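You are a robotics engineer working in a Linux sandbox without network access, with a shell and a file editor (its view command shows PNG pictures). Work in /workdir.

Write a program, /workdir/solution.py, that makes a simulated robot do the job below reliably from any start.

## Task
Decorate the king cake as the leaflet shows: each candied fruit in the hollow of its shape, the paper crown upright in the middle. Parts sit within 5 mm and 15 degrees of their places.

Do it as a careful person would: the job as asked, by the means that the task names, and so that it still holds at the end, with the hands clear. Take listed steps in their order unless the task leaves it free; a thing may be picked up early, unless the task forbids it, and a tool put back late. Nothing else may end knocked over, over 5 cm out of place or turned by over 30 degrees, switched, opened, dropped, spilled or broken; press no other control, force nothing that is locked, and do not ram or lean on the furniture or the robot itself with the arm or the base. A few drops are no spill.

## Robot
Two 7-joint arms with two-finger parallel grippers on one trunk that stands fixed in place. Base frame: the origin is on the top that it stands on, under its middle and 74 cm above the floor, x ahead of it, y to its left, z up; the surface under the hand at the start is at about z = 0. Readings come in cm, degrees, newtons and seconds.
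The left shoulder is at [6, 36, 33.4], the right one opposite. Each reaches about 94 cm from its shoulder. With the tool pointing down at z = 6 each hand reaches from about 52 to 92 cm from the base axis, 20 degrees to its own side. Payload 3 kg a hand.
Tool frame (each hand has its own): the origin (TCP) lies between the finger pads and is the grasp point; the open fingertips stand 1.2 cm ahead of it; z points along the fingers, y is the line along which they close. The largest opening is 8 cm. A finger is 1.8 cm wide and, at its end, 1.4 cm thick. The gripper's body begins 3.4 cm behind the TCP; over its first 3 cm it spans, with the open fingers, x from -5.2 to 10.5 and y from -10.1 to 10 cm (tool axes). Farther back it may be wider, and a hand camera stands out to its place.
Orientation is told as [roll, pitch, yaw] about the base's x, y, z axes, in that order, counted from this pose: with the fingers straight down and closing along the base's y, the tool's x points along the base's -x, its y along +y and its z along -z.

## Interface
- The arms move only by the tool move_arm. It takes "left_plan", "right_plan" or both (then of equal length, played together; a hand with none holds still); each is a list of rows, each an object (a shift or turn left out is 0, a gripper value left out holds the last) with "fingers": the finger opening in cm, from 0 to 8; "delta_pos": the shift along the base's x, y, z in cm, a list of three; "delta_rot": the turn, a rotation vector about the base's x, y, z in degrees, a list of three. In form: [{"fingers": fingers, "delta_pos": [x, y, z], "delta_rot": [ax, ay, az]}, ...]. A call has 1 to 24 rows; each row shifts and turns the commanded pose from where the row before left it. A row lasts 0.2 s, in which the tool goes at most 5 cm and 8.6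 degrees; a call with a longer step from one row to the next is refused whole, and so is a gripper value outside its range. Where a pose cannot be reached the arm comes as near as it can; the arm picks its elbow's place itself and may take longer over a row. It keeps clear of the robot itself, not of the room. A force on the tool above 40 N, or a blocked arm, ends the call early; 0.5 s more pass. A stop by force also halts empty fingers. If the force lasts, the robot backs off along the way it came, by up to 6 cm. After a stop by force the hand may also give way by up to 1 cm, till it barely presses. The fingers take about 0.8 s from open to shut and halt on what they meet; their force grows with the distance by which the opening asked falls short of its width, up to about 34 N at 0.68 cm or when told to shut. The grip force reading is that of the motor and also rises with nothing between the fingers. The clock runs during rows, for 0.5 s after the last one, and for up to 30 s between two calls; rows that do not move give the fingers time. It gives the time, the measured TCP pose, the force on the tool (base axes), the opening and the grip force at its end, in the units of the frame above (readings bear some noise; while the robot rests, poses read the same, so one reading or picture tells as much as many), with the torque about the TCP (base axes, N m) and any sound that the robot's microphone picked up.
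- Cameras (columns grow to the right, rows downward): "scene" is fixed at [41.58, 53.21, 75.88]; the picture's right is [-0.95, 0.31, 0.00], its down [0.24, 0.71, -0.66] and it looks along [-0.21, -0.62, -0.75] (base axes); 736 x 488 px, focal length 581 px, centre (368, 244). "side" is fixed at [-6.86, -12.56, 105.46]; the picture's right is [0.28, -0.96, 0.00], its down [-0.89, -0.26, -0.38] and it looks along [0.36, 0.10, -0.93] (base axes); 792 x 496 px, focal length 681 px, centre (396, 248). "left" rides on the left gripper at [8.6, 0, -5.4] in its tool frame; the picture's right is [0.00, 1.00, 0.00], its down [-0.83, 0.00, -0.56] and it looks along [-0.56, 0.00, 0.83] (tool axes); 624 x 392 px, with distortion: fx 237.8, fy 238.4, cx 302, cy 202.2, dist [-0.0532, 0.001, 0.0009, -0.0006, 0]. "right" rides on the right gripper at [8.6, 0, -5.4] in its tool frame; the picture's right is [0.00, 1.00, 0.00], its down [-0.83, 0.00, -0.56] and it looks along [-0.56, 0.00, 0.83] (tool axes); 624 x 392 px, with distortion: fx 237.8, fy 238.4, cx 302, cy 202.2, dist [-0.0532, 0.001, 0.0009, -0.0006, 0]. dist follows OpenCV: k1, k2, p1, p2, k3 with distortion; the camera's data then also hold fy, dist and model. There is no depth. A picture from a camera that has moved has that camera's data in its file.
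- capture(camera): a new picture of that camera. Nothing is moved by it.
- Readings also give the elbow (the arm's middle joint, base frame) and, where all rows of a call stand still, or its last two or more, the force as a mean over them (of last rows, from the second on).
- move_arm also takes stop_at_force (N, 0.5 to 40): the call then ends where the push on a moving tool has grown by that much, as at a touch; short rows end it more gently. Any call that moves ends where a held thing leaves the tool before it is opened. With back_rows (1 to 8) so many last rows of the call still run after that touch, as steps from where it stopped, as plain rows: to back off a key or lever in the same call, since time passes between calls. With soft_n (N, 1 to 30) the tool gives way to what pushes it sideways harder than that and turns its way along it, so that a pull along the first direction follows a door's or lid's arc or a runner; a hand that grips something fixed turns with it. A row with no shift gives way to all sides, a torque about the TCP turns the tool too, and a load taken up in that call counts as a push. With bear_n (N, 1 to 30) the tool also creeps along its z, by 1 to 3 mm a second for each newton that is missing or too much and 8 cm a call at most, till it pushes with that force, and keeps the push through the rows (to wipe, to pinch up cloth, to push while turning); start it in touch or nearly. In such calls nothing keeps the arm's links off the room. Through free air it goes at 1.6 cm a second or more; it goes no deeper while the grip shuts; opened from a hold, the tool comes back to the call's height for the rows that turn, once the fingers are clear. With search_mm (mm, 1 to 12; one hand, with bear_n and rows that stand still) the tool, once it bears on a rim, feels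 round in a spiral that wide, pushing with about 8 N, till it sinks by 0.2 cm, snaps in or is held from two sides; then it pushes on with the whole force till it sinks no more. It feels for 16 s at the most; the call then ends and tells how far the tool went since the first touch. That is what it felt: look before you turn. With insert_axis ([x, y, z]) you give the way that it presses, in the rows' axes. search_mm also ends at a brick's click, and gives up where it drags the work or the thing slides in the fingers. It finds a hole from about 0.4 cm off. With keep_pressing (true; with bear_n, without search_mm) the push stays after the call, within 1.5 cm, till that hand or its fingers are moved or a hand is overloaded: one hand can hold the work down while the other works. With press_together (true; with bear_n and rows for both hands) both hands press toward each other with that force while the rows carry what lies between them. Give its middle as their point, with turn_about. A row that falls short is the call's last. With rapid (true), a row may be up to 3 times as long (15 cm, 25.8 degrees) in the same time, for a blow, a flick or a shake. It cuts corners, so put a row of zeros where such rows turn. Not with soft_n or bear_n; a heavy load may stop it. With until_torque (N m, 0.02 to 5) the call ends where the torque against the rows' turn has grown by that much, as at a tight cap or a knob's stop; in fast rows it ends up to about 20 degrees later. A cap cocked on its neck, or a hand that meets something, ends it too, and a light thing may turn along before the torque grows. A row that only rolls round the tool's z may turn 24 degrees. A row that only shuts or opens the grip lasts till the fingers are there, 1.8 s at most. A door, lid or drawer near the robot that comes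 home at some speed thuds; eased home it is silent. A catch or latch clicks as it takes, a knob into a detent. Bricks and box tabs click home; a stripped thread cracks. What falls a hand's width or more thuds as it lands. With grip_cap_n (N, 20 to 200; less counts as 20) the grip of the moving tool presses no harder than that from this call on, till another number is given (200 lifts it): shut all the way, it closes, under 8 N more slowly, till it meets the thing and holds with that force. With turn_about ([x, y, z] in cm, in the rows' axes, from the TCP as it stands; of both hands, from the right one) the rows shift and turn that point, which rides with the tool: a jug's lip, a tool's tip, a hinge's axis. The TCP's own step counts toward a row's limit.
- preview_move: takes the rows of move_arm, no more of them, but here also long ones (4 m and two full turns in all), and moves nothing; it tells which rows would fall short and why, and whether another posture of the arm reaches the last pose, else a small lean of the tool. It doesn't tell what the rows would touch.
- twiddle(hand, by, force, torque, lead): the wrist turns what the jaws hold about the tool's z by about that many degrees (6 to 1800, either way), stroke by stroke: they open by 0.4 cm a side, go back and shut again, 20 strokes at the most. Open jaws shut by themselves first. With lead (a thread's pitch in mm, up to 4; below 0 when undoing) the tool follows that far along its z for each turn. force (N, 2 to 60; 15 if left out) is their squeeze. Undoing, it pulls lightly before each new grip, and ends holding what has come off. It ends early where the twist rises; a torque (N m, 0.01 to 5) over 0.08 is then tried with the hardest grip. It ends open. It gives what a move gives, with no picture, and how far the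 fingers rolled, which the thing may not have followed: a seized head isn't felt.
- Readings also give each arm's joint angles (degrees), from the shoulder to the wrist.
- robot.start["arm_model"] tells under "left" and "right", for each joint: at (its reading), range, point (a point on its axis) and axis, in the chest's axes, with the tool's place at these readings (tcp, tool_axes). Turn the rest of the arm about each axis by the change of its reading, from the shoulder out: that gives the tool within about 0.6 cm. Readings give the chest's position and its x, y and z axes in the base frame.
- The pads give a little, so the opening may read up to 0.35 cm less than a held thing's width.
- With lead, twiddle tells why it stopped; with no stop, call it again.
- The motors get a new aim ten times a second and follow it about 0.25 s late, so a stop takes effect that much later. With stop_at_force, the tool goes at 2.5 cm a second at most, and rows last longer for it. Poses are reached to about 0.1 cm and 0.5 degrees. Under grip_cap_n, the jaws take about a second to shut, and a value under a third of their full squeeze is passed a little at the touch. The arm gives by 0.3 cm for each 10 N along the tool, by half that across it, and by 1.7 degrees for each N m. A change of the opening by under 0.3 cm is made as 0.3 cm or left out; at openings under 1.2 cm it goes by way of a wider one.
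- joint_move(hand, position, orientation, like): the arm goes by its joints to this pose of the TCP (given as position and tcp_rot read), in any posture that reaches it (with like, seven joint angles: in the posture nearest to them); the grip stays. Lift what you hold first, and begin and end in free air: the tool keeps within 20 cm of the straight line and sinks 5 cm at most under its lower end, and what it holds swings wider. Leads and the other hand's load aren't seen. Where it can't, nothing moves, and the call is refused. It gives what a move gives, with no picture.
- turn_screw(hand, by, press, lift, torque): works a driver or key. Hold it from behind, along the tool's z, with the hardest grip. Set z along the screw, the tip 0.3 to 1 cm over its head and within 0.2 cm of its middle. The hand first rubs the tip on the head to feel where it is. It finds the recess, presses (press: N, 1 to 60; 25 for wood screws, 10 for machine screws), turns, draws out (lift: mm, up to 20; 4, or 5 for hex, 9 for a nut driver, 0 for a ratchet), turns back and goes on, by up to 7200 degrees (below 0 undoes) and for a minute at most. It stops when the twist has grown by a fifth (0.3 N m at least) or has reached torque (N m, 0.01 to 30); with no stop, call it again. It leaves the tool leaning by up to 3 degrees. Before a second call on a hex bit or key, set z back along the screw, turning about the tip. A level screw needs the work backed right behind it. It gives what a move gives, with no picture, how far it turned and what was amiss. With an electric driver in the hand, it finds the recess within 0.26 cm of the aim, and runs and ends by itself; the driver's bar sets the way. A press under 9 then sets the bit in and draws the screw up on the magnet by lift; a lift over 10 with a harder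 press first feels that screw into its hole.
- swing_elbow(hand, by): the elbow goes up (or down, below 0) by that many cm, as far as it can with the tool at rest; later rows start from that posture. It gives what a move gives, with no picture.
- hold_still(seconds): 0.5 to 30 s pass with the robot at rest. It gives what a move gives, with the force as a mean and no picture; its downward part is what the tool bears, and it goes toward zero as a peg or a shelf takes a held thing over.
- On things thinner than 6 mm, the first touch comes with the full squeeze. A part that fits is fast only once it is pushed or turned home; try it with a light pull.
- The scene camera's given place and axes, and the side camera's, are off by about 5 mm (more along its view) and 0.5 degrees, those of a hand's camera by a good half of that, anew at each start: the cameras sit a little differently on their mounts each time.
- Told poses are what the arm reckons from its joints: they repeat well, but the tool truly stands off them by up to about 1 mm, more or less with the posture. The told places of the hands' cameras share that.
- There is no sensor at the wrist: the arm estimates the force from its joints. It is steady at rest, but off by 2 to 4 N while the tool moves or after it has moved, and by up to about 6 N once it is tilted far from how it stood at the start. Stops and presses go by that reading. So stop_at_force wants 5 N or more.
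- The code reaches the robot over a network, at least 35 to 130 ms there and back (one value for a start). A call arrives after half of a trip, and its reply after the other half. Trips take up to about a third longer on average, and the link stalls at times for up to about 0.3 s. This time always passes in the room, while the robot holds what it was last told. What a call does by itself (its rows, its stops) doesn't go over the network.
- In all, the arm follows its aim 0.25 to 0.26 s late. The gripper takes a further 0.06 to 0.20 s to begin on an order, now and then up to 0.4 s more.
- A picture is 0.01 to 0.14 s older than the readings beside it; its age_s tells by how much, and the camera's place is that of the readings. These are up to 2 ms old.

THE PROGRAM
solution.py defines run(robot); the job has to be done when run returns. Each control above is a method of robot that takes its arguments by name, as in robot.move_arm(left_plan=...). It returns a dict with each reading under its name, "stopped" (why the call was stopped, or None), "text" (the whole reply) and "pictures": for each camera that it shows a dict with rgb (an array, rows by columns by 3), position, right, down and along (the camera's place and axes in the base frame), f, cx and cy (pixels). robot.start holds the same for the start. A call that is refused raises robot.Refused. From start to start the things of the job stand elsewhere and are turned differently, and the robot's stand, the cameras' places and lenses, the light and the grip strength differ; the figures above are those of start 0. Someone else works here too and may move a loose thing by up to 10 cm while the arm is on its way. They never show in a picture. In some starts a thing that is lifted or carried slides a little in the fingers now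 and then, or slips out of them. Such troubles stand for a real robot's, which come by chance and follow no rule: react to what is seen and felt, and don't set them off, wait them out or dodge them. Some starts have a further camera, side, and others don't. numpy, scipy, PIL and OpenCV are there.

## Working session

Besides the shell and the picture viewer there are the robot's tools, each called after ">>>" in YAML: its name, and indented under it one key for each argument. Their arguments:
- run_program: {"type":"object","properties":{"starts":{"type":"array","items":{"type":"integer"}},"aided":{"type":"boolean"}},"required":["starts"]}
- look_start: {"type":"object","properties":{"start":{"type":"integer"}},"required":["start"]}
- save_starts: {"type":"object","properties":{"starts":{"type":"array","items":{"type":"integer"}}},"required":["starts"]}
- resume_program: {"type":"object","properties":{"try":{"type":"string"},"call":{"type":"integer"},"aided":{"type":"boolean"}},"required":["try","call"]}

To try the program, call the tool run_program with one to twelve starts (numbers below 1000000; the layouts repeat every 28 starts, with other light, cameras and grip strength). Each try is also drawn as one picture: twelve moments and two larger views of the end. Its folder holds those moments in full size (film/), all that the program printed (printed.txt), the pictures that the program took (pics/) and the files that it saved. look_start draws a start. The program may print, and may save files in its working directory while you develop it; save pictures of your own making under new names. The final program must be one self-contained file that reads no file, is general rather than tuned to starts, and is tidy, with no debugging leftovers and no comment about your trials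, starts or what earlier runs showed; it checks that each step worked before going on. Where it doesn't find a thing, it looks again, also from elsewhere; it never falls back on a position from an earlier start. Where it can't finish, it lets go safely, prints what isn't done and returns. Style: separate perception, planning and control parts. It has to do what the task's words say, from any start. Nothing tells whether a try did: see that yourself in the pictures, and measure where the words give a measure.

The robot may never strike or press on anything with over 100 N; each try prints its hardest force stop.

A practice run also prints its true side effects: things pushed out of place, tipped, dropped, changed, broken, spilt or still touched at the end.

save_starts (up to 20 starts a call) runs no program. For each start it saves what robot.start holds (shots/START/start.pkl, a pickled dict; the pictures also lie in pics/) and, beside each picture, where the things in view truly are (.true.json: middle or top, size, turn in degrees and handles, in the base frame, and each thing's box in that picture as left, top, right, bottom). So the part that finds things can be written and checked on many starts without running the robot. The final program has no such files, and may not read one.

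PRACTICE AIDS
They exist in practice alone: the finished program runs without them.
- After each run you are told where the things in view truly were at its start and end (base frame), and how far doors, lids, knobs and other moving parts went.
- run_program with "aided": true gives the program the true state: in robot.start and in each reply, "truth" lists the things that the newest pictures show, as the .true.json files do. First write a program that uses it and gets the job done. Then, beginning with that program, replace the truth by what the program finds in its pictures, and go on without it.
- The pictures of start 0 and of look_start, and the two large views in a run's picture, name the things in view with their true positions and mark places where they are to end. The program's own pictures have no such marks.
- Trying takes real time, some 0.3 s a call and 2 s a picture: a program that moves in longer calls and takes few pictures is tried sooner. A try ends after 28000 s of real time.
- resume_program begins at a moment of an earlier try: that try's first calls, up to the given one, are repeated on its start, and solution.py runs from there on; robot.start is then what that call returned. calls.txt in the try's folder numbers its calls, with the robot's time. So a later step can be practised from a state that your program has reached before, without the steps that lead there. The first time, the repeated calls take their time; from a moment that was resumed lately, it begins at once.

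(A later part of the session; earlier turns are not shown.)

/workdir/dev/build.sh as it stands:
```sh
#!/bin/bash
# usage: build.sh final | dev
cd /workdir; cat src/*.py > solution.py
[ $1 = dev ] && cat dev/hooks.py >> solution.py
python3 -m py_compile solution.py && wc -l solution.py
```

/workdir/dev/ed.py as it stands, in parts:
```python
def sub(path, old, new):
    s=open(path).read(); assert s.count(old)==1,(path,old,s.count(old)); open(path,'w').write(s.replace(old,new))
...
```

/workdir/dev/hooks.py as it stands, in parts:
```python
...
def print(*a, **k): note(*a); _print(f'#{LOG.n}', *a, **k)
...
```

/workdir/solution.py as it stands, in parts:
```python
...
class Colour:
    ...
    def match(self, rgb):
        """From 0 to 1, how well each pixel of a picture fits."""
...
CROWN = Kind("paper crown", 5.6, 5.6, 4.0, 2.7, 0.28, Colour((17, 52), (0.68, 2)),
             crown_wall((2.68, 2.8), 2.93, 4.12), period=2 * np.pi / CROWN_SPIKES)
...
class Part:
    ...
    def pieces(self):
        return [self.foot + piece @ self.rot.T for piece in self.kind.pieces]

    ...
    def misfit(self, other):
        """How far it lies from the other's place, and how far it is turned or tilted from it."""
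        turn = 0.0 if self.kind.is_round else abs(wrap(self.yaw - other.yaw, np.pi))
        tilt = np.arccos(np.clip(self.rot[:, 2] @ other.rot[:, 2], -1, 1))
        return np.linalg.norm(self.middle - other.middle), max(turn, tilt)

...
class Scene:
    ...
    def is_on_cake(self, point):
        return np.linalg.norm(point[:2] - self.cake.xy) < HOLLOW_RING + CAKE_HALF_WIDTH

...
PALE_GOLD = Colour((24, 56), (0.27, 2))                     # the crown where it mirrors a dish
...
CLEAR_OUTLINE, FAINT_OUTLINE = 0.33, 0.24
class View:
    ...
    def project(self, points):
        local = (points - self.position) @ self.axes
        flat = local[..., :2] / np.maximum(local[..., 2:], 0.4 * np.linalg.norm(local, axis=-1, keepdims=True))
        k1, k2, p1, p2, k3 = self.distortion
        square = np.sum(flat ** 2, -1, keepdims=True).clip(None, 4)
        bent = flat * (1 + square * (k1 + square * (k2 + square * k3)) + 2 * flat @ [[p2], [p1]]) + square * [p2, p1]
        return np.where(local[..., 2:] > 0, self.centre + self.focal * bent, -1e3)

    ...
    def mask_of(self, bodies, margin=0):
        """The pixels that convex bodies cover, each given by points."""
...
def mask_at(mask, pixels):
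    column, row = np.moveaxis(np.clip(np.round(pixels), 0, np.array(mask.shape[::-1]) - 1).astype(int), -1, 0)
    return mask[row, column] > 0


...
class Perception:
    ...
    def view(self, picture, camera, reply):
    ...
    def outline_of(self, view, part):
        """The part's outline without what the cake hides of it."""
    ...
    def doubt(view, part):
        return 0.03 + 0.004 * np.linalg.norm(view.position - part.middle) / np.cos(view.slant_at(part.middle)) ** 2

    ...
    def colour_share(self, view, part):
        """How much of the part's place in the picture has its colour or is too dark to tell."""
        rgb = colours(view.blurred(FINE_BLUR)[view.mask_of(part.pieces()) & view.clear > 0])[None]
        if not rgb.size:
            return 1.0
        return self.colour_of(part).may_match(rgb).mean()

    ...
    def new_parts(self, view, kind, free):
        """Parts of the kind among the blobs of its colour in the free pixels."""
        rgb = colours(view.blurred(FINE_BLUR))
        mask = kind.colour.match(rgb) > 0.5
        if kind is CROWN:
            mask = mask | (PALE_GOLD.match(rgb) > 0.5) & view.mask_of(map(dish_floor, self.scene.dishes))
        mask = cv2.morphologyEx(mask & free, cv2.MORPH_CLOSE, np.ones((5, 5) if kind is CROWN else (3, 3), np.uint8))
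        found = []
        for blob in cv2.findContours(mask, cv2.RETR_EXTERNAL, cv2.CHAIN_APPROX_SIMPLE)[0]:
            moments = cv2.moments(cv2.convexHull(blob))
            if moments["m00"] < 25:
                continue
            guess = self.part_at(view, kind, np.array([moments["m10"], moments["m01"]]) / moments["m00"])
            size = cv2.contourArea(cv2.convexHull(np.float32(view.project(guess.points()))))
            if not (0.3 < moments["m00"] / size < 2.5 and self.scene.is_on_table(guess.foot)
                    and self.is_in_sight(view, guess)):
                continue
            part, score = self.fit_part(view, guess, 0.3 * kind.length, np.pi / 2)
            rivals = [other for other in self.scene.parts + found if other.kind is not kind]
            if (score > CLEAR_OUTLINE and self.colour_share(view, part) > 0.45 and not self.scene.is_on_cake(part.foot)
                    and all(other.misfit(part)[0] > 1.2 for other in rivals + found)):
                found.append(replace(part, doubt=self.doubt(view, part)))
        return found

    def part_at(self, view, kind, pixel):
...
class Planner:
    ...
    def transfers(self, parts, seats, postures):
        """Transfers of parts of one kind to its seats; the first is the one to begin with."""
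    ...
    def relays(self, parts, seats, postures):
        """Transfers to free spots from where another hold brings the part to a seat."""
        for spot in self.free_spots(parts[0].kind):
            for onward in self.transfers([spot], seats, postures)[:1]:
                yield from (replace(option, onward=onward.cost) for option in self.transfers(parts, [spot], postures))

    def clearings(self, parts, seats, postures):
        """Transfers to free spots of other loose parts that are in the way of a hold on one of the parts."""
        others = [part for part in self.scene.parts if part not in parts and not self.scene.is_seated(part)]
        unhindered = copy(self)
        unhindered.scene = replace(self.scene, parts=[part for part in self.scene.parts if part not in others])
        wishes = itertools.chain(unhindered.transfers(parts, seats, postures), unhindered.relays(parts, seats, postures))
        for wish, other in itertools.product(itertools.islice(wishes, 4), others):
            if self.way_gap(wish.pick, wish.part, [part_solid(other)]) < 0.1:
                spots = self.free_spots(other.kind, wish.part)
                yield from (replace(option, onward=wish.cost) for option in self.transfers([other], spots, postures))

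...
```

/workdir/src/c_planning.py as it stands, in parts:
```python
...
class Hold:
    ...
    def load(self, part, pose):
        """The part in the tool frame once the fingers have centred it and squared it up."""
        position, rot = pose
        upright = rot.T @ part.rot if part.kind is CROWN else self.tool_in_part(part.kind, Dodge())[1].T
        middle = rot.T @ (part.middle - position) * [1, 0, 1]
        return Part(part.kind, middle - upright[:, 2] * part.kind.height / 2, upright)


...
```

```bash
cd /workdir/dev && cat > /tmp/ph5.py <<'E'
import pickle,numpy as np
np.set_printoptions(precision=2,suppress=True,linewidth=200)
D=pickle.load(open('/tmp/phA.pkl','rb'))+pickle.load(open('/tmp/phB.pkl','rb'))
F=['score','q25','q33','low','oshare','around','share','strict','bright','slant','dist','crown']
for k in ['orange','pumpkin strip','fig','cherry','paper crown']:
    G=[d for d in D if d['kind']==k and d['ok']]; B=[d for d in D if d['kind']==k and not d['ok']]
    print(k,len(G),len(B))
    for f in F:
        print('  %-7s'%f,'true',np.quantile([d[f] for d in G],[0,.01,.05,.5,.95,.99,1]),'false',np.quantile([d[f] for d in B],[0,.25,.5,.75,1]) if B else '')
for d in D:
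    if not d['ok']: print(d['run'],d['n'],d['mode'],d['kind'],d['foot'].round(),' '.join('%s %.2f'%(f,d[f]) for f in F))
E
python3 /tmp/ph5.py
```

```text
orange 393 48
  score   true [0.34 0.4  0.59 0.72 0.77 0.79 0.79] false [0.34 0.36 0.38 0.45 0.52]
  q25     true [0.   0.08 0.57 0.71 0.76 0.78 0.79] false [0.05 0.14 0.19 0.23 0.42]
  q33     true [0.05 0.22 0.62 0.72 0.77 0.78 0.79] false [0.08 0.19 0.25 0.31 0.49]
  low     true [0.   0.   0.   0.   0.15 0.29 0.35] false [0.   0.14 0.21 0.29 0.44]
  oshare  true [0.54 0.56 0.68 1.   1.   1.   1.  ] false [0.29 0.79 1.   1.   1.  ]
  around  true [0.   0.   0.   0.   0.   0.06 0.17] false [0.02 0.17 0.41 0.73 0.91]
  share   true [0.52 0.54 0.62 0.86 0.98 0.99 1.  ] false [0.48 0.78 0.96 0.99 1.  ]
  strict  true [0.52 0.54 0.62 0.86 0.98 0.99 1.  ] false [0.06 0.69 0.92 0.99 1.  ]
  bright  true [ 89.29  99.96 138.99 190.37 227.04 237.8  241.25] false [  3.47  31.9   52.76  92.66 149.14]
  slant   true [ 1.57  4.72  7.3  41.48 54.5  56.29 58.25] false [20.61 36.15 45.67 54.2  55.45]
  dist    true [11.24 12.26 16.55 36.09 46.3  48.16 49.17] false [12.15 20.13 34.73 42.66 49.34]
  crown   true [13.16 13.32 19.42 99.   99.   99.   99.  ] false [ 1.99  3.32 99.   99.   99.  ]
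pumpkin strip 459 0
  score   true [0.39 0.42 0.5  0.69 0.75 0.77 0.77] false 
  q25     true [0.   0.07 0.36 0.66 0.74 0.76 0.77] false 
  q33     true [0.   0.26 0.46 0.68 0.75 0.76 0.77] false 
  low     true [0.   0.   0.   0.   0.1  0.29 0.44] false 
  oshare  true [0.44 0.49 0.66 1.   1.   1.   1.  ] false 
  around  true [0.   0.   0.   0.   0.   0.   0.01] false 
  share   true [0.51 0.54 0.67 0.95 0.99 1.   1.  ] false 
  strict  true [0.51 0.54 0.67 0.95 0.99 1.   1.  ] false 
  bright  true [ 36.77  48.73  60.97 106.79 159.8  179.16 181.41] false 
  slant   true [ 3.21  4.94  9.48 39.39 54.35 56.64 57.91] false 
  dist    true [ 9.96 11.49 16.01 34.24 45.06 48.37 49.38] false 
  crown   true [13.57 14.   20.32 99.   99.   99.   99.  ] false 
fig 484 9
  score   true [0.35 0.38 0.43 0.65 0.76 0.78 0.8 ] false [0.34 0.35 0.41 0.51 0.53]
  q25     true [0.   0.04 0.24 0.62 0.75 0.77 0.79] false [0.2  0.21 0.26 0.39 0.4 ]
  q33     true [0.08 0.1  0.31 0.66 0.76 0.78 0.79] false [0.22 0.27 0.33 0.49 0.5 ]
  low     true [0.   0.   0.   0.   0.21 0.33 0.46] false [0.08 0.08 0.1  0.12 0.19]
  oshare  true [0.46 0.54 0.67 1.   1.   1.   1.  ] false [0.77 1.   1.   1.   1.  ]
  around  true [0.   0.   0.   0.   0.   0.   0.26] false [0.01 0.03 0.08 0.11 0.21]
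  share   true [0.49 0.59 0.65 0.84 0.95 0.97 0.99] false [0.82 0.82 0.86 0.99 1.  ]
  strict  true [0.32 0.38 0.52 0.72 0.83 0.91 0.95] false [0.16 0.23 0.25 0.25 0.26]
  bright  true [16.54 22.06 32.41 57.75 80.88 93.48 94.33] false [ 3.93  4.   34.74 38.21 44.12]
  slant   true [ 3.75  5.44  9.96 38.96 52.56 55.68 58.11] false [49.93 50.12 52.77 53.35 55.37]
  dist    true [ 7.39 11.72 14.44 32.91 41.96 47.01 47.66] false [15.11 43.86 46.67 47.3  48.18]
  crown   true [15.15 18.79 20.89 99.   99.   99.   99.  ] false [13.61 19.75 22.05 22.79 99.  ]
cherry 421 0
  score   true [0.41 0.46 0.55 0.73 0.8  0.81 0.82] false 
  q25     true [0.   0.22 0.41 0.71 0.79 0.8  0.81] false 
  q33     true [0.28 0.28 0.51 0.72 0.8  0.81 0.81] false 
  low     true [0.   0.   0.   0.   0.15 0.23 0.29] false 
  oshare  true [0.56 0.58 0.71 1.   1.   1.   1.  ] false 
  around  true [0. 0. 0. 0. 0. 0. 0.] false 
  share   true [0.45 0.47 0.5  0.77 0.92 0.95 0.96] false 
  strict  true [0.45 0.47 0.5  0.77 0.92 0.95 0.96] false 
  bright  true [ 61.45  65.51  86.32 139.75 177.63 187.87 198.13] false 
  slant   true [ 1.73  3.69  5.02 43.59 54.76 56.56 56.89] false 
  dist    true [ 8.98 10.32 12.87 30.13 46.36 47.4  49.07] false 
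  crown   true [12.39 15.03 19.79 99.   99.   99.   99.  ] false 
paper crown 71 0
  score   true [0.52 0.53 0.54 0.59 0.66 0.68 0.68] false 
  q25     true [0.41 0.43 0.46 0.53 0.62 0.63 0.63] false 
  q33     true [0.48 0.49 0.49 0.55 0.64 0.65 0.65] false 
  low     true [0.   0.   0.   0.   0.03 0.06 0.08] false 
  oshare  true [0.4  0.4  0.52 1.   1.   1.   1.  ] false 
  around  true [0.   0.01 0.02 0.16 0.46 0.56 0.58] false 
  share   true [0.89 0.9  0.97 0.99 1.   1.   1.  ] false 
  strict  true [0.89 0.9  0.96 0.99 1.   1.   1.  ] false 
  bright  true [ 31.86  38.79  44.88  79.53 117.45 128.42 133.8 ] false 
  slant   true [ 4.75  5.46  6.02 36.7  53.61 54.66 56.18] false 
  dist    true [12.41 13.33 15.05 29.86 44.49 47.01 47.01] false 
  crown   true [ 0.03 69.31 99.   99.   99.   99.   99.  ] false 
037_start112 16 0 orange [6. 1. 0.] score 0.38 q25 0.19 q33 0.26 low 0.22 oshare 0.77 around 0.11 share 0.78 strict 0.78 bright 29.91 slant 39.46 dist 42.46 crown 99.00
037_start112 16 1 orange [6. 1. 0.] score 0.38 q25 0.19 q33 0.26 low 0.22 oshare 0.77 around 0.11 share 0.78 strict 0.78 bright 29.91 slant 39.46 dist 42.46 crown 99.00
037_start112 86 0 orange [ -3. -11.   0.] score 0.46 q25 0.05 q33 0.09 low 0.37 oshare 0.73 around 0.03 share 0.50 strict 0.22 bright 19.12 slant 55.45 dist 46.04 crown 52.09
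037_start112 92 0 orange [ 21. -56.   0.] score 0.46 q25 0.30 q33 0.39 low 0.06 oshare 0.75 around 0.68 share 1.00 strict 1.00 bright 101.31 slant 53.67 dist 21.61 crown 2.29
037_start116 233 0 orange [ 37. -40.   0.] score 0.39 q25 0.25 q33 0.33 low 0.21 oshare 1.00 around 0.84 share 0.99 strict 0.99 bright 59.33 slant 26.07 dist 17.54 crown 1.99
037_start116 233 1 orange [ 37. -40.   0.] score 0.40 q25 0.21 q33 0.35 low 0.21 oshare 1.00 around 0.85 share 0.99 strict 0.99 bright 59.52 slant 25.97 dist 17.53 crown 1.99
034_start107 26 0 orange [  5. -12.   0.] score 0.45 q25 0.11 q33 0.19 low 0.33 oshare 0.83 around 0.42 share 0.99 strict 0.99 bright 127.67 slant 44.76 dist 34.42 crown 99.00
034_start107 26 1 orange [  5. -12.   0.] score 0.45 q25 0.11 q33 0.19 low 0.33 oshare 0.83 around 0.42 share 0.99 strict 0.99 bright 127.67 slant 44.76 dist 34.42 crown 99.00
034_start107 32 0 orange [ 10. -44.   0.] score 0.38 q25 0.20 q33 0.24 low 0.19 oshare 0.67 around 0.33 share 0.92 strict 0.92 bright 38.66 slant 34.96 dist 35.04 crown 99.00
034_start107 32 1 orange [ 10. -44.   0.] score 0.38 q25 0.20 q33 0.24 low 0.19 oshare 0.67 around 0.33 share 0.92 strict 0.92 bright 38.66 slant 34.96 dist 35.04 crown 99.00
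034_start107 112 0 orange [  5. -13.   0.] score 0.47 q25 0.18 q33 0.30 low 0.22 oshare 0.85 around 0.44 share 1.00 strict 1.00 bright 124.62 slant 53.60 dist 29.32 crown 99.00
034_start107 170 0 orange [ 29. -16.   0.] score 0.38 q25 0.24 q33 0.25 low 0.10 oshare 1.00 around 0.67 share 0.71 strict 0.71 bright 61.79 slant 47.13 dist 23.86 crown 99.00
034_start107 270 0 orange [  5. -11.   0.] score 0.46 q25 0.13 q33 0.17 low 0.33 oshare 0.90 around 0.44 share 1.00 strict 1.00 bright 149.14 slant 55.02 dist 43.28 crown 99.00
034_start107 279 0 orange [  6. -13.   0.] score 0.39 q25 0.23 q33 0.33 low 0.17 oshare 1.00 around 0.73 share 0.99 strict 0.99 bright 94.86 slant 21.13 dist 15.74 crown 3.19
034_start107 279 1 orange [  6. -13.   0.] score 0.40 q25 0.27 q33 0.32 low 0.17 oshare 1.00 around 0.67 share 0.98 strict 0.98 bright 94.57 slant 20.61 dist 15.69 crown 3.07
034_start81 151 0 orange [ 44. -17.   0.] score 0.35 q25 0.10 q33 0.21 low 0.29 oshare 1.00 around 0.50 share 0.48 strict 0.48 bright 118.33 slant 54.57 dist 25.94 crown 38.17
034_start81 151 1 orange [ 44. -17.   0.] score 0.35 q25 0.10 q33 0.21 low 0.29 oshare 1.00 around 0.50 share 0.48 strict 0.48 bright 118.33 slant 54.57 dist 25.94 crown 99.00
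034_start81 286 0 orange [ 39. -58.   0.] score 0.43 q25 0.26 q33 0.36 low 0.10 oshare 1.00 around 0.91 share 1.00 strict 1.00 bright 44.51 slant 32.68 dist 20.99 crown 3.46
034_start81 286 1 orange [ 39. -58.   0.] score 0.43 q25 0.26 q33 0.36 low 0.10 oshare 1.00 around 0.91 share 1.00 strict 1.00 bright 44.51 slant 32.68 dist 20.99 crown 3.48
034_start81 288 0 orange [ 40. -59.   0.] score 0.35 q25 0.19 q33 0.23 low 0.12 oshare 1.00 around 0.79 share 0.96 strict 0.96 bright 43.62 slant 48.22 dist 15.74 crown 4.18
034_start86 17 0 orange [10. 28.  0.] score 0.36 q25 0.26 q33 0.29 low 0.04 oshare 1.00 around 0.14 share 0.71 strict 0.71 bright 47.32 slant 55.00 dist 48.87 crown 99.00
034_start86 17 0 orange [-3.  2.  0.] score 0.46 q25 0.21 q33 0.31 low 0.15 oshare 1.00 around 0.02 share 0.95 strict 0.06 bright 4.12 slant 55.39 dist 49.34 crown 99.00
034_start86 17 0 fig [-2.  2. -0.] score 0.35 q25 0.26 q33 0.27 low 0.08 oshare 1.00 around 0.01 share 0.99 strict 0.16 bright 3.93 slant 55.37 dist 48.18 crown 99.00
034_start86 17 1 orange [10. 28.  0.] score 0.36 q25 0.26 q33 0.29 low 0.04 oshare 1.00 around 0.14 share 0.71 strict 0.71 bright 47.32 slant 55.00 dist 48.87 crown 99.00
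034_start86 17 1 orange [-3.  2.  0.] score 0.46 q25 0.21 q33 0.31 low 0.15 oshare 1.00 around 0.02 share 0.95 strict 0.06 bright 4.12 slant 55.39 dist 49.34 crown 99.00
034_start86 17 1 fig [-2.  2. -0.] score 0.35 q25 0.26 q33 0.27 low 0.08 oshare 1.00 around 0.01 share 0.99 strict 0.16 bright 3.93 slant 55.37 dist 48.18 crown 99.00
034_start86 126 0 orange [2. 9. 0.] score 0.45 q25 0.15 q33 0.17 low 0.29 oshare 0.79 around 0.05 share 0.81 strict 0.22 bright 12.63 slant 54.28 dist 31.75 crown 55.48
034_start86 297 0 orange [ 28. -38.   0.] score 0.38 q25 0.22 q33 0.27 low 0.23 oshare 1.00 around 0.74 share 0.99 strict 0.98 bright 58.19 slant 26.29 dist 16.33 crown 3.36
034_start85 37 0 fig [ 52. -69.  -0.] score 0.41 q25 0.20 q33 0.33 low 0.19 oshare 1.00 around 0.11 share 0.82 strict 0.23 bright 38.21 slant 53.35 dist 47.30 crown 22.79
034_start85 37 0 fig [ 50. -69.   0.] score 0.51 q25 0.40 q33 0.49 low 0.12 oshare 1.00 around 0.03 share 0.86 strict 0.25 bright 34.74 slant 52.77 dist 46.67 crown 22.05
034_start85 37 0 fig [ 41. -69.  -0.] score 0.53 q25 0.39 q33 0.50 low 0.10 oshare 1.00 around 0.08 share 0.82 strict 0.25 bright 44.12 slant 49.93 dist 43.86 crown 19.75
034_start85 37 1 fig [ 52. -69.  -0.] score 0.41 q25 0.20 q33 0.33 low 0.19 oshare 1.00 around 0.11 share 0.82 strict 0.23 bright 38.21 slant 53.35 dist 47.30 crown 22.79
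034_start85 37 1 fig [ 50. -69.   0.] score 0.51 q25 0.40 q33 0.49 low 0.12 oshare 1.00 around 0.03 share 0.86 strict 0.25 bright 34.74 slant 52.77 dist 46.67 crown 22.05
034_start85 37 1 fig [ 41. -69.  -0.] score 0.53 q25 0.39 q33 0.50 low 0.10 oshare 1.00 around 0.08 share 0.82 strict 0.25 bright 44.12 slant 49.93 dist 43.86 crown 19.75
034_start85 42 0 orange [ 38. -50.   0.] score 0.39 q25 0.19 q33 0.23 low 0.19 oshare 1.00 around 0.84 share 1.00 strict 1.00 bright 95.34 slant 54.18 dist 22.30 crown 2.16
034_start74 14 0 orange [ 6. -1.  0.] score 0.35 q25 0.26 q33 0.30 low 0.00 oshare 1.00 around 0.22 share 0.80 strict 0.80 bright 39.60 slant 36.15 dist 40.53 crown 99.00
034_start74 14 1 orange [ 6. -1.  0.] score 0.35 q25 0.26 q33 0.30 low 0.00 oshare 1.00 around 0.22 share 0.80 strict 0.80 bright 39.60 slant 36.15 dist 40.53 crown 99.00
034_start74 16 0 orange [-2.  0.  0.] score 0.52 q25 0.42 q33 0.49 low 0.00 oshare 1.00 around 0.14 share 0.97 strict 0.21 bright 3.47 slant 51.36 dist 43.98 crown 99.00
034_start74 16 1 orange [-2.  0.  0.] score 0.52 q25 0.42 q33 0.49 low 0.00 oshare 1.00 around 0.14 share 0.97 strict 0.21 bright 3.47 slant 51.36 dist 43.98 crown 99.00
034_start93 204 0 orange [ 32. -76.   0.] score 0.38 q25 0.14 q33 0.14 low 0.38 oshare 0.50 around 0.17 share 0.57 strict 0.57 bright 28.15 slant 40.61 dist 17.34 crown 18.82
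034_start95 20 0 orange [ 53. -72.   0.] score 0.49 q25 0.18 q33 0.47 low 0.22 oshare 0.67 around 0.40 share 1.00 strict 1.00 bright 98.25 slant 53.89 dist 48.52 crown 99.00
034_start95 20 1 orange [ 53. -72.   0.] score 0.49 q25 0.18 q33 0.47 low 0.22 oshare 0.67 around 0.40 share 1.00 strict 1.00 bright 98.25 slant 53.89 dist 48.52 crown 99.00
034_start95 103 0 orange [ 33. -73.   0.] score 0.40 q25 0.10 q33 0.11 low 0.43 oshare 0.29 around 0.28 share 0.72 strict 0.72 bright 90.56 slant 39.15 dist 16.69 crown 99.00
034_start95 157 0 orange [ 35. -68.   0.] score 0.35 q25 0.07 q33 0.08 low 0.44 oshare 0.52 around 0.34 share 0.77 strict 0.77 bright 90.73 slant 39.33 dist 16.71 crown 99.00
034_start105 200 0 orange [ 40. -61.   0.] score 0.34 q25 0.21 q33 0.24 low 0.14 oshare 0.92 around 0.48 share 0.96 strict 0.96 bright 44.98 slant 53.12 dist 15.06 crown 34.17
034_start84 23 0 orange [-1.  0.  0.] score 0.35 q25 0.22 q33 0.26 low 0.17 oshare 1.00 around 0.05 share 0.86 strict 0.15 bright 4.96 slant 46.58 dist 47.67 crown 99.00
034_start84 23 1 orange [-1.  0.  0.] score 0.35 q25 0.22 q33 0.26 low 0.17 oshare 1.00 around 0.05 share 0.86 strict 0.15 bright 4.96 slant 46.58 dist 47.67 crown 99.00
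034_start84 35 0 orange [ 22. -58.   0.] score 0.37 q25 0.21 q33 0.25 low 0.15 oshare 1.00 around 0.85 share 0.97 strict 0.97 bright 74.34 slant 38.80 dist 37.31 crown 2.13
034_start84 35 0 orange [ 20. -55.   0.] score 0.39 q25 0.18 q33 0.22 low 0.23 oshare 1.00 around 0.79 share 1.00 strict 1.00 bright 76.99 slant 36.98 dist 36.40 crown 2.19
034_start84 35 1 orange [ 22. -58.   0.] score 0.37 q25 0.21 q33 0.25 low 0.15 oshare 1.00 around 0.85 share 0.97 strict 0.97 bright 74.34 slant 38.80 dist 37.31 crown 2.13
034_start84 35 1 orange [ 20. -55.   0.] score 0.39 q25 0.18 q33 0.22 low 0.23 oshare 1.00 around 0.79 share 1.00 strict 1.00 bright 76.99 slant 36.98 dist 36.40 crown 2.19
034_start84 298 0 orange [35. 15.  0.] score 0.35 q25 0.12 q33 0.16 low 0.33 oshare 1.00 around 0.74 share 1.00 strict 1.00 bright 92.03 slant 31.90 dist 12.17 crown 2.15
034_start84 298 1 orange [35. 15.  0.] score 0.34 q25 0.14 q33 0.19 low 0.27 oshare 1.00 around 0.73 share 1.00 strict 1.00 bright 91.82 slant 31.77 dist 12.15 crown 2.06
034_start83 128 0 orange [  9. -44.   0.] score 0.37 q25 0.15 q33 0.15 low 0.39 oshare 0.38 around 0.24 share 0.65 strict 0.64 bright 28.69 slant 54.66 dist 30.95 crown 43.03
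034_start83 261 0 fig [ 57. -19.   0.] score 0.34 q25 0.21 q33 0.22 low 0.08 oshare 0.77 around 0.21 share 1.00 strict 0.26 bright 4.00 slant 50.12 dist 15.11 crown 13.61
034_start80 28 0 orange [ 10. -43.   0.] score 0.38 q25 0.10 q33 0.18 low 0.30 oshare 0.98 around 0.37 share 0.78 strict 0.78 bright 32.56 slant 54.51 dist 42.37 crown 99.00
034_start80 28 1 orange [ 10. -43.   0.] score 0.38 q25 0.10 q33 0.18 low 0.30 oshare 0.98 around 0.37 share 0.78 strict 0.78 bright 32.56 slant 54.51 dist 42.37 crown 99.00
```

```bash
cd /workdir/dev && cat ed.py && python3 - <<'E'
from ed import *
sub(B,'''        mask = kind.colour.match(rgb) > 0.5
        if kind is CROWN:
            mask = mask | (PALE_GOLD.match(rgb) > 0.5) & view.mask_of(map(dish_floor, self.scene.dishes))
        mask = cv2.morphologyEx(mask & free, cv2.MORPH_CLOSE, np.ones((5, 5) if kind is CROWN else (3, 3), np.uint8))
''','''        coloured = kind.colour.match(rgb) > 0.5
        if kind is CROWN:
            coloured = coloured | (PALE_GOLD.match(rgb) > 0.5) & view.mask_of(map(dish_floor, self.scene.dishes))
        mask = cv2.morphologyEx(coloured & free, cv2.MORPH_CLOSE, np.ones((5 if kind is CROWN else 3,) * 2, np.uint8))
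''')
sub(B,'''            if (score > CLEAR_OUTLINE and self.colour_share(view, part) > 0.45 and not self.scene.is_on_cake(part.foot)
                    and all(other.misfit(part)[0] > 1.2 for other in rivals + found)):
                found.append(replace(part, doubt=self.doubt(view, part)))
        return found
''','''            if (self.stands_out(view, part, score, coloured) and not self.scene.is_on_cake(part.foot)
                    and all(other.misfit(part)[0] > 1.2 for other in rivals + found)):
                found.append(replace(part, doubt=self.doubt(view, part)))
        return found

    def stands_out(self, view, part, score, coloured):
        """Whether the outline is clear, and the colour fills it and, round a fruit, does not go on beyond it."""
        if score < CLEAR_OUTLINE:
            return False
        outline = self.outline_of(view, part)
        beyond = view.project(outline.points) + 4 * outline.normals
        spill = 0.0 if part.kind is CROWN else mask_at(coloured, beyond).mean()
        fill = coloured[view.mask_of(part.pieces()) & view.clear > 0].mean()
        return score - 0.6 * spill > CLEAR_OUTLINE and fill > 0.3 and self.colour_share(view, part) > 0.45
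''')
sub(C,'''        wishes = itertools.chain(unhindered.transfers(parts, seats, postures), unhindered.relays(parts, seats, postures))
''','''        wishes = (wish for plan in (unhindered.transfers, unhindered.relays) for wish in plan(parts, seats, postures))
''')
E
./build.sh final; cd /workdir; awk 'length>120{print FILENAME": "FNR": "length}' solution.py; cd dev
cp /tmp/phA.pkl /tmp/phA0.pkl; cp /tmp/phB.pkl /tmp/phB0.pkl
export OMP_NUM_THREADS=1 PYTHONPATH=.:$PYTHONPATH
(python3 /tmp/ph4.py /tmp/phA.pkl 037_start112 037_start116 034_start107 034_start81 034_start86 034_start85 034_start74 > /tmp/a.log 2>&1 &
python3 /tmp/ph4.py /tmp/phB.pkl 034_start93 034_start95 034_start105 034_start84 034_start83 034_start80 034_start82 > /tmp/b.log 2>&1 & wait); tail -n 2 /tmp/a.log /tmp/b.log; python3 /tmp/ph5.py | grep -v '^  '
```

```text
def sub(path, old, new):
    s=open(path).read(); assert s.count(old)==1,(path,old,s.count(old)); open(path,'w').write(s.replace(old,new))
def cut(path, start, end, new):
    s=open(path).read(); assert s.count(start)==1,(path,start,s.count(start)); i=s.index(start); j=s.index(end,i+1) if end else len(s); open(path,'w').write(s[:i]+new+s[j:])
A='/workdir/src/a_common.py'; B='/workdir/src/b_perception.py'; C='/workdir/src/c_planning.py'; D='/workdir/src/d_control.py'; J='/workdir/src/e_job.py'
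2038 solution.py
==> /tmp/a.log <==
034_start85 832
034_start74 975

==> /tmp/b.log <==
034_start80 727
034_start82 853
orange 393 1
pumpkin strip 459 0
fig 483 0
cherry 421 0
paper crown 71 0
034_start83 128 0 orange [  9. -44.   0.] score 0.37 q25 0.15 q33 0.15 low 0.39 oshare 0.38 around 0.24 share 0.65 strict 0.64 bright 28.69 slant 54.66 dist 30.95 crown 43.03
```

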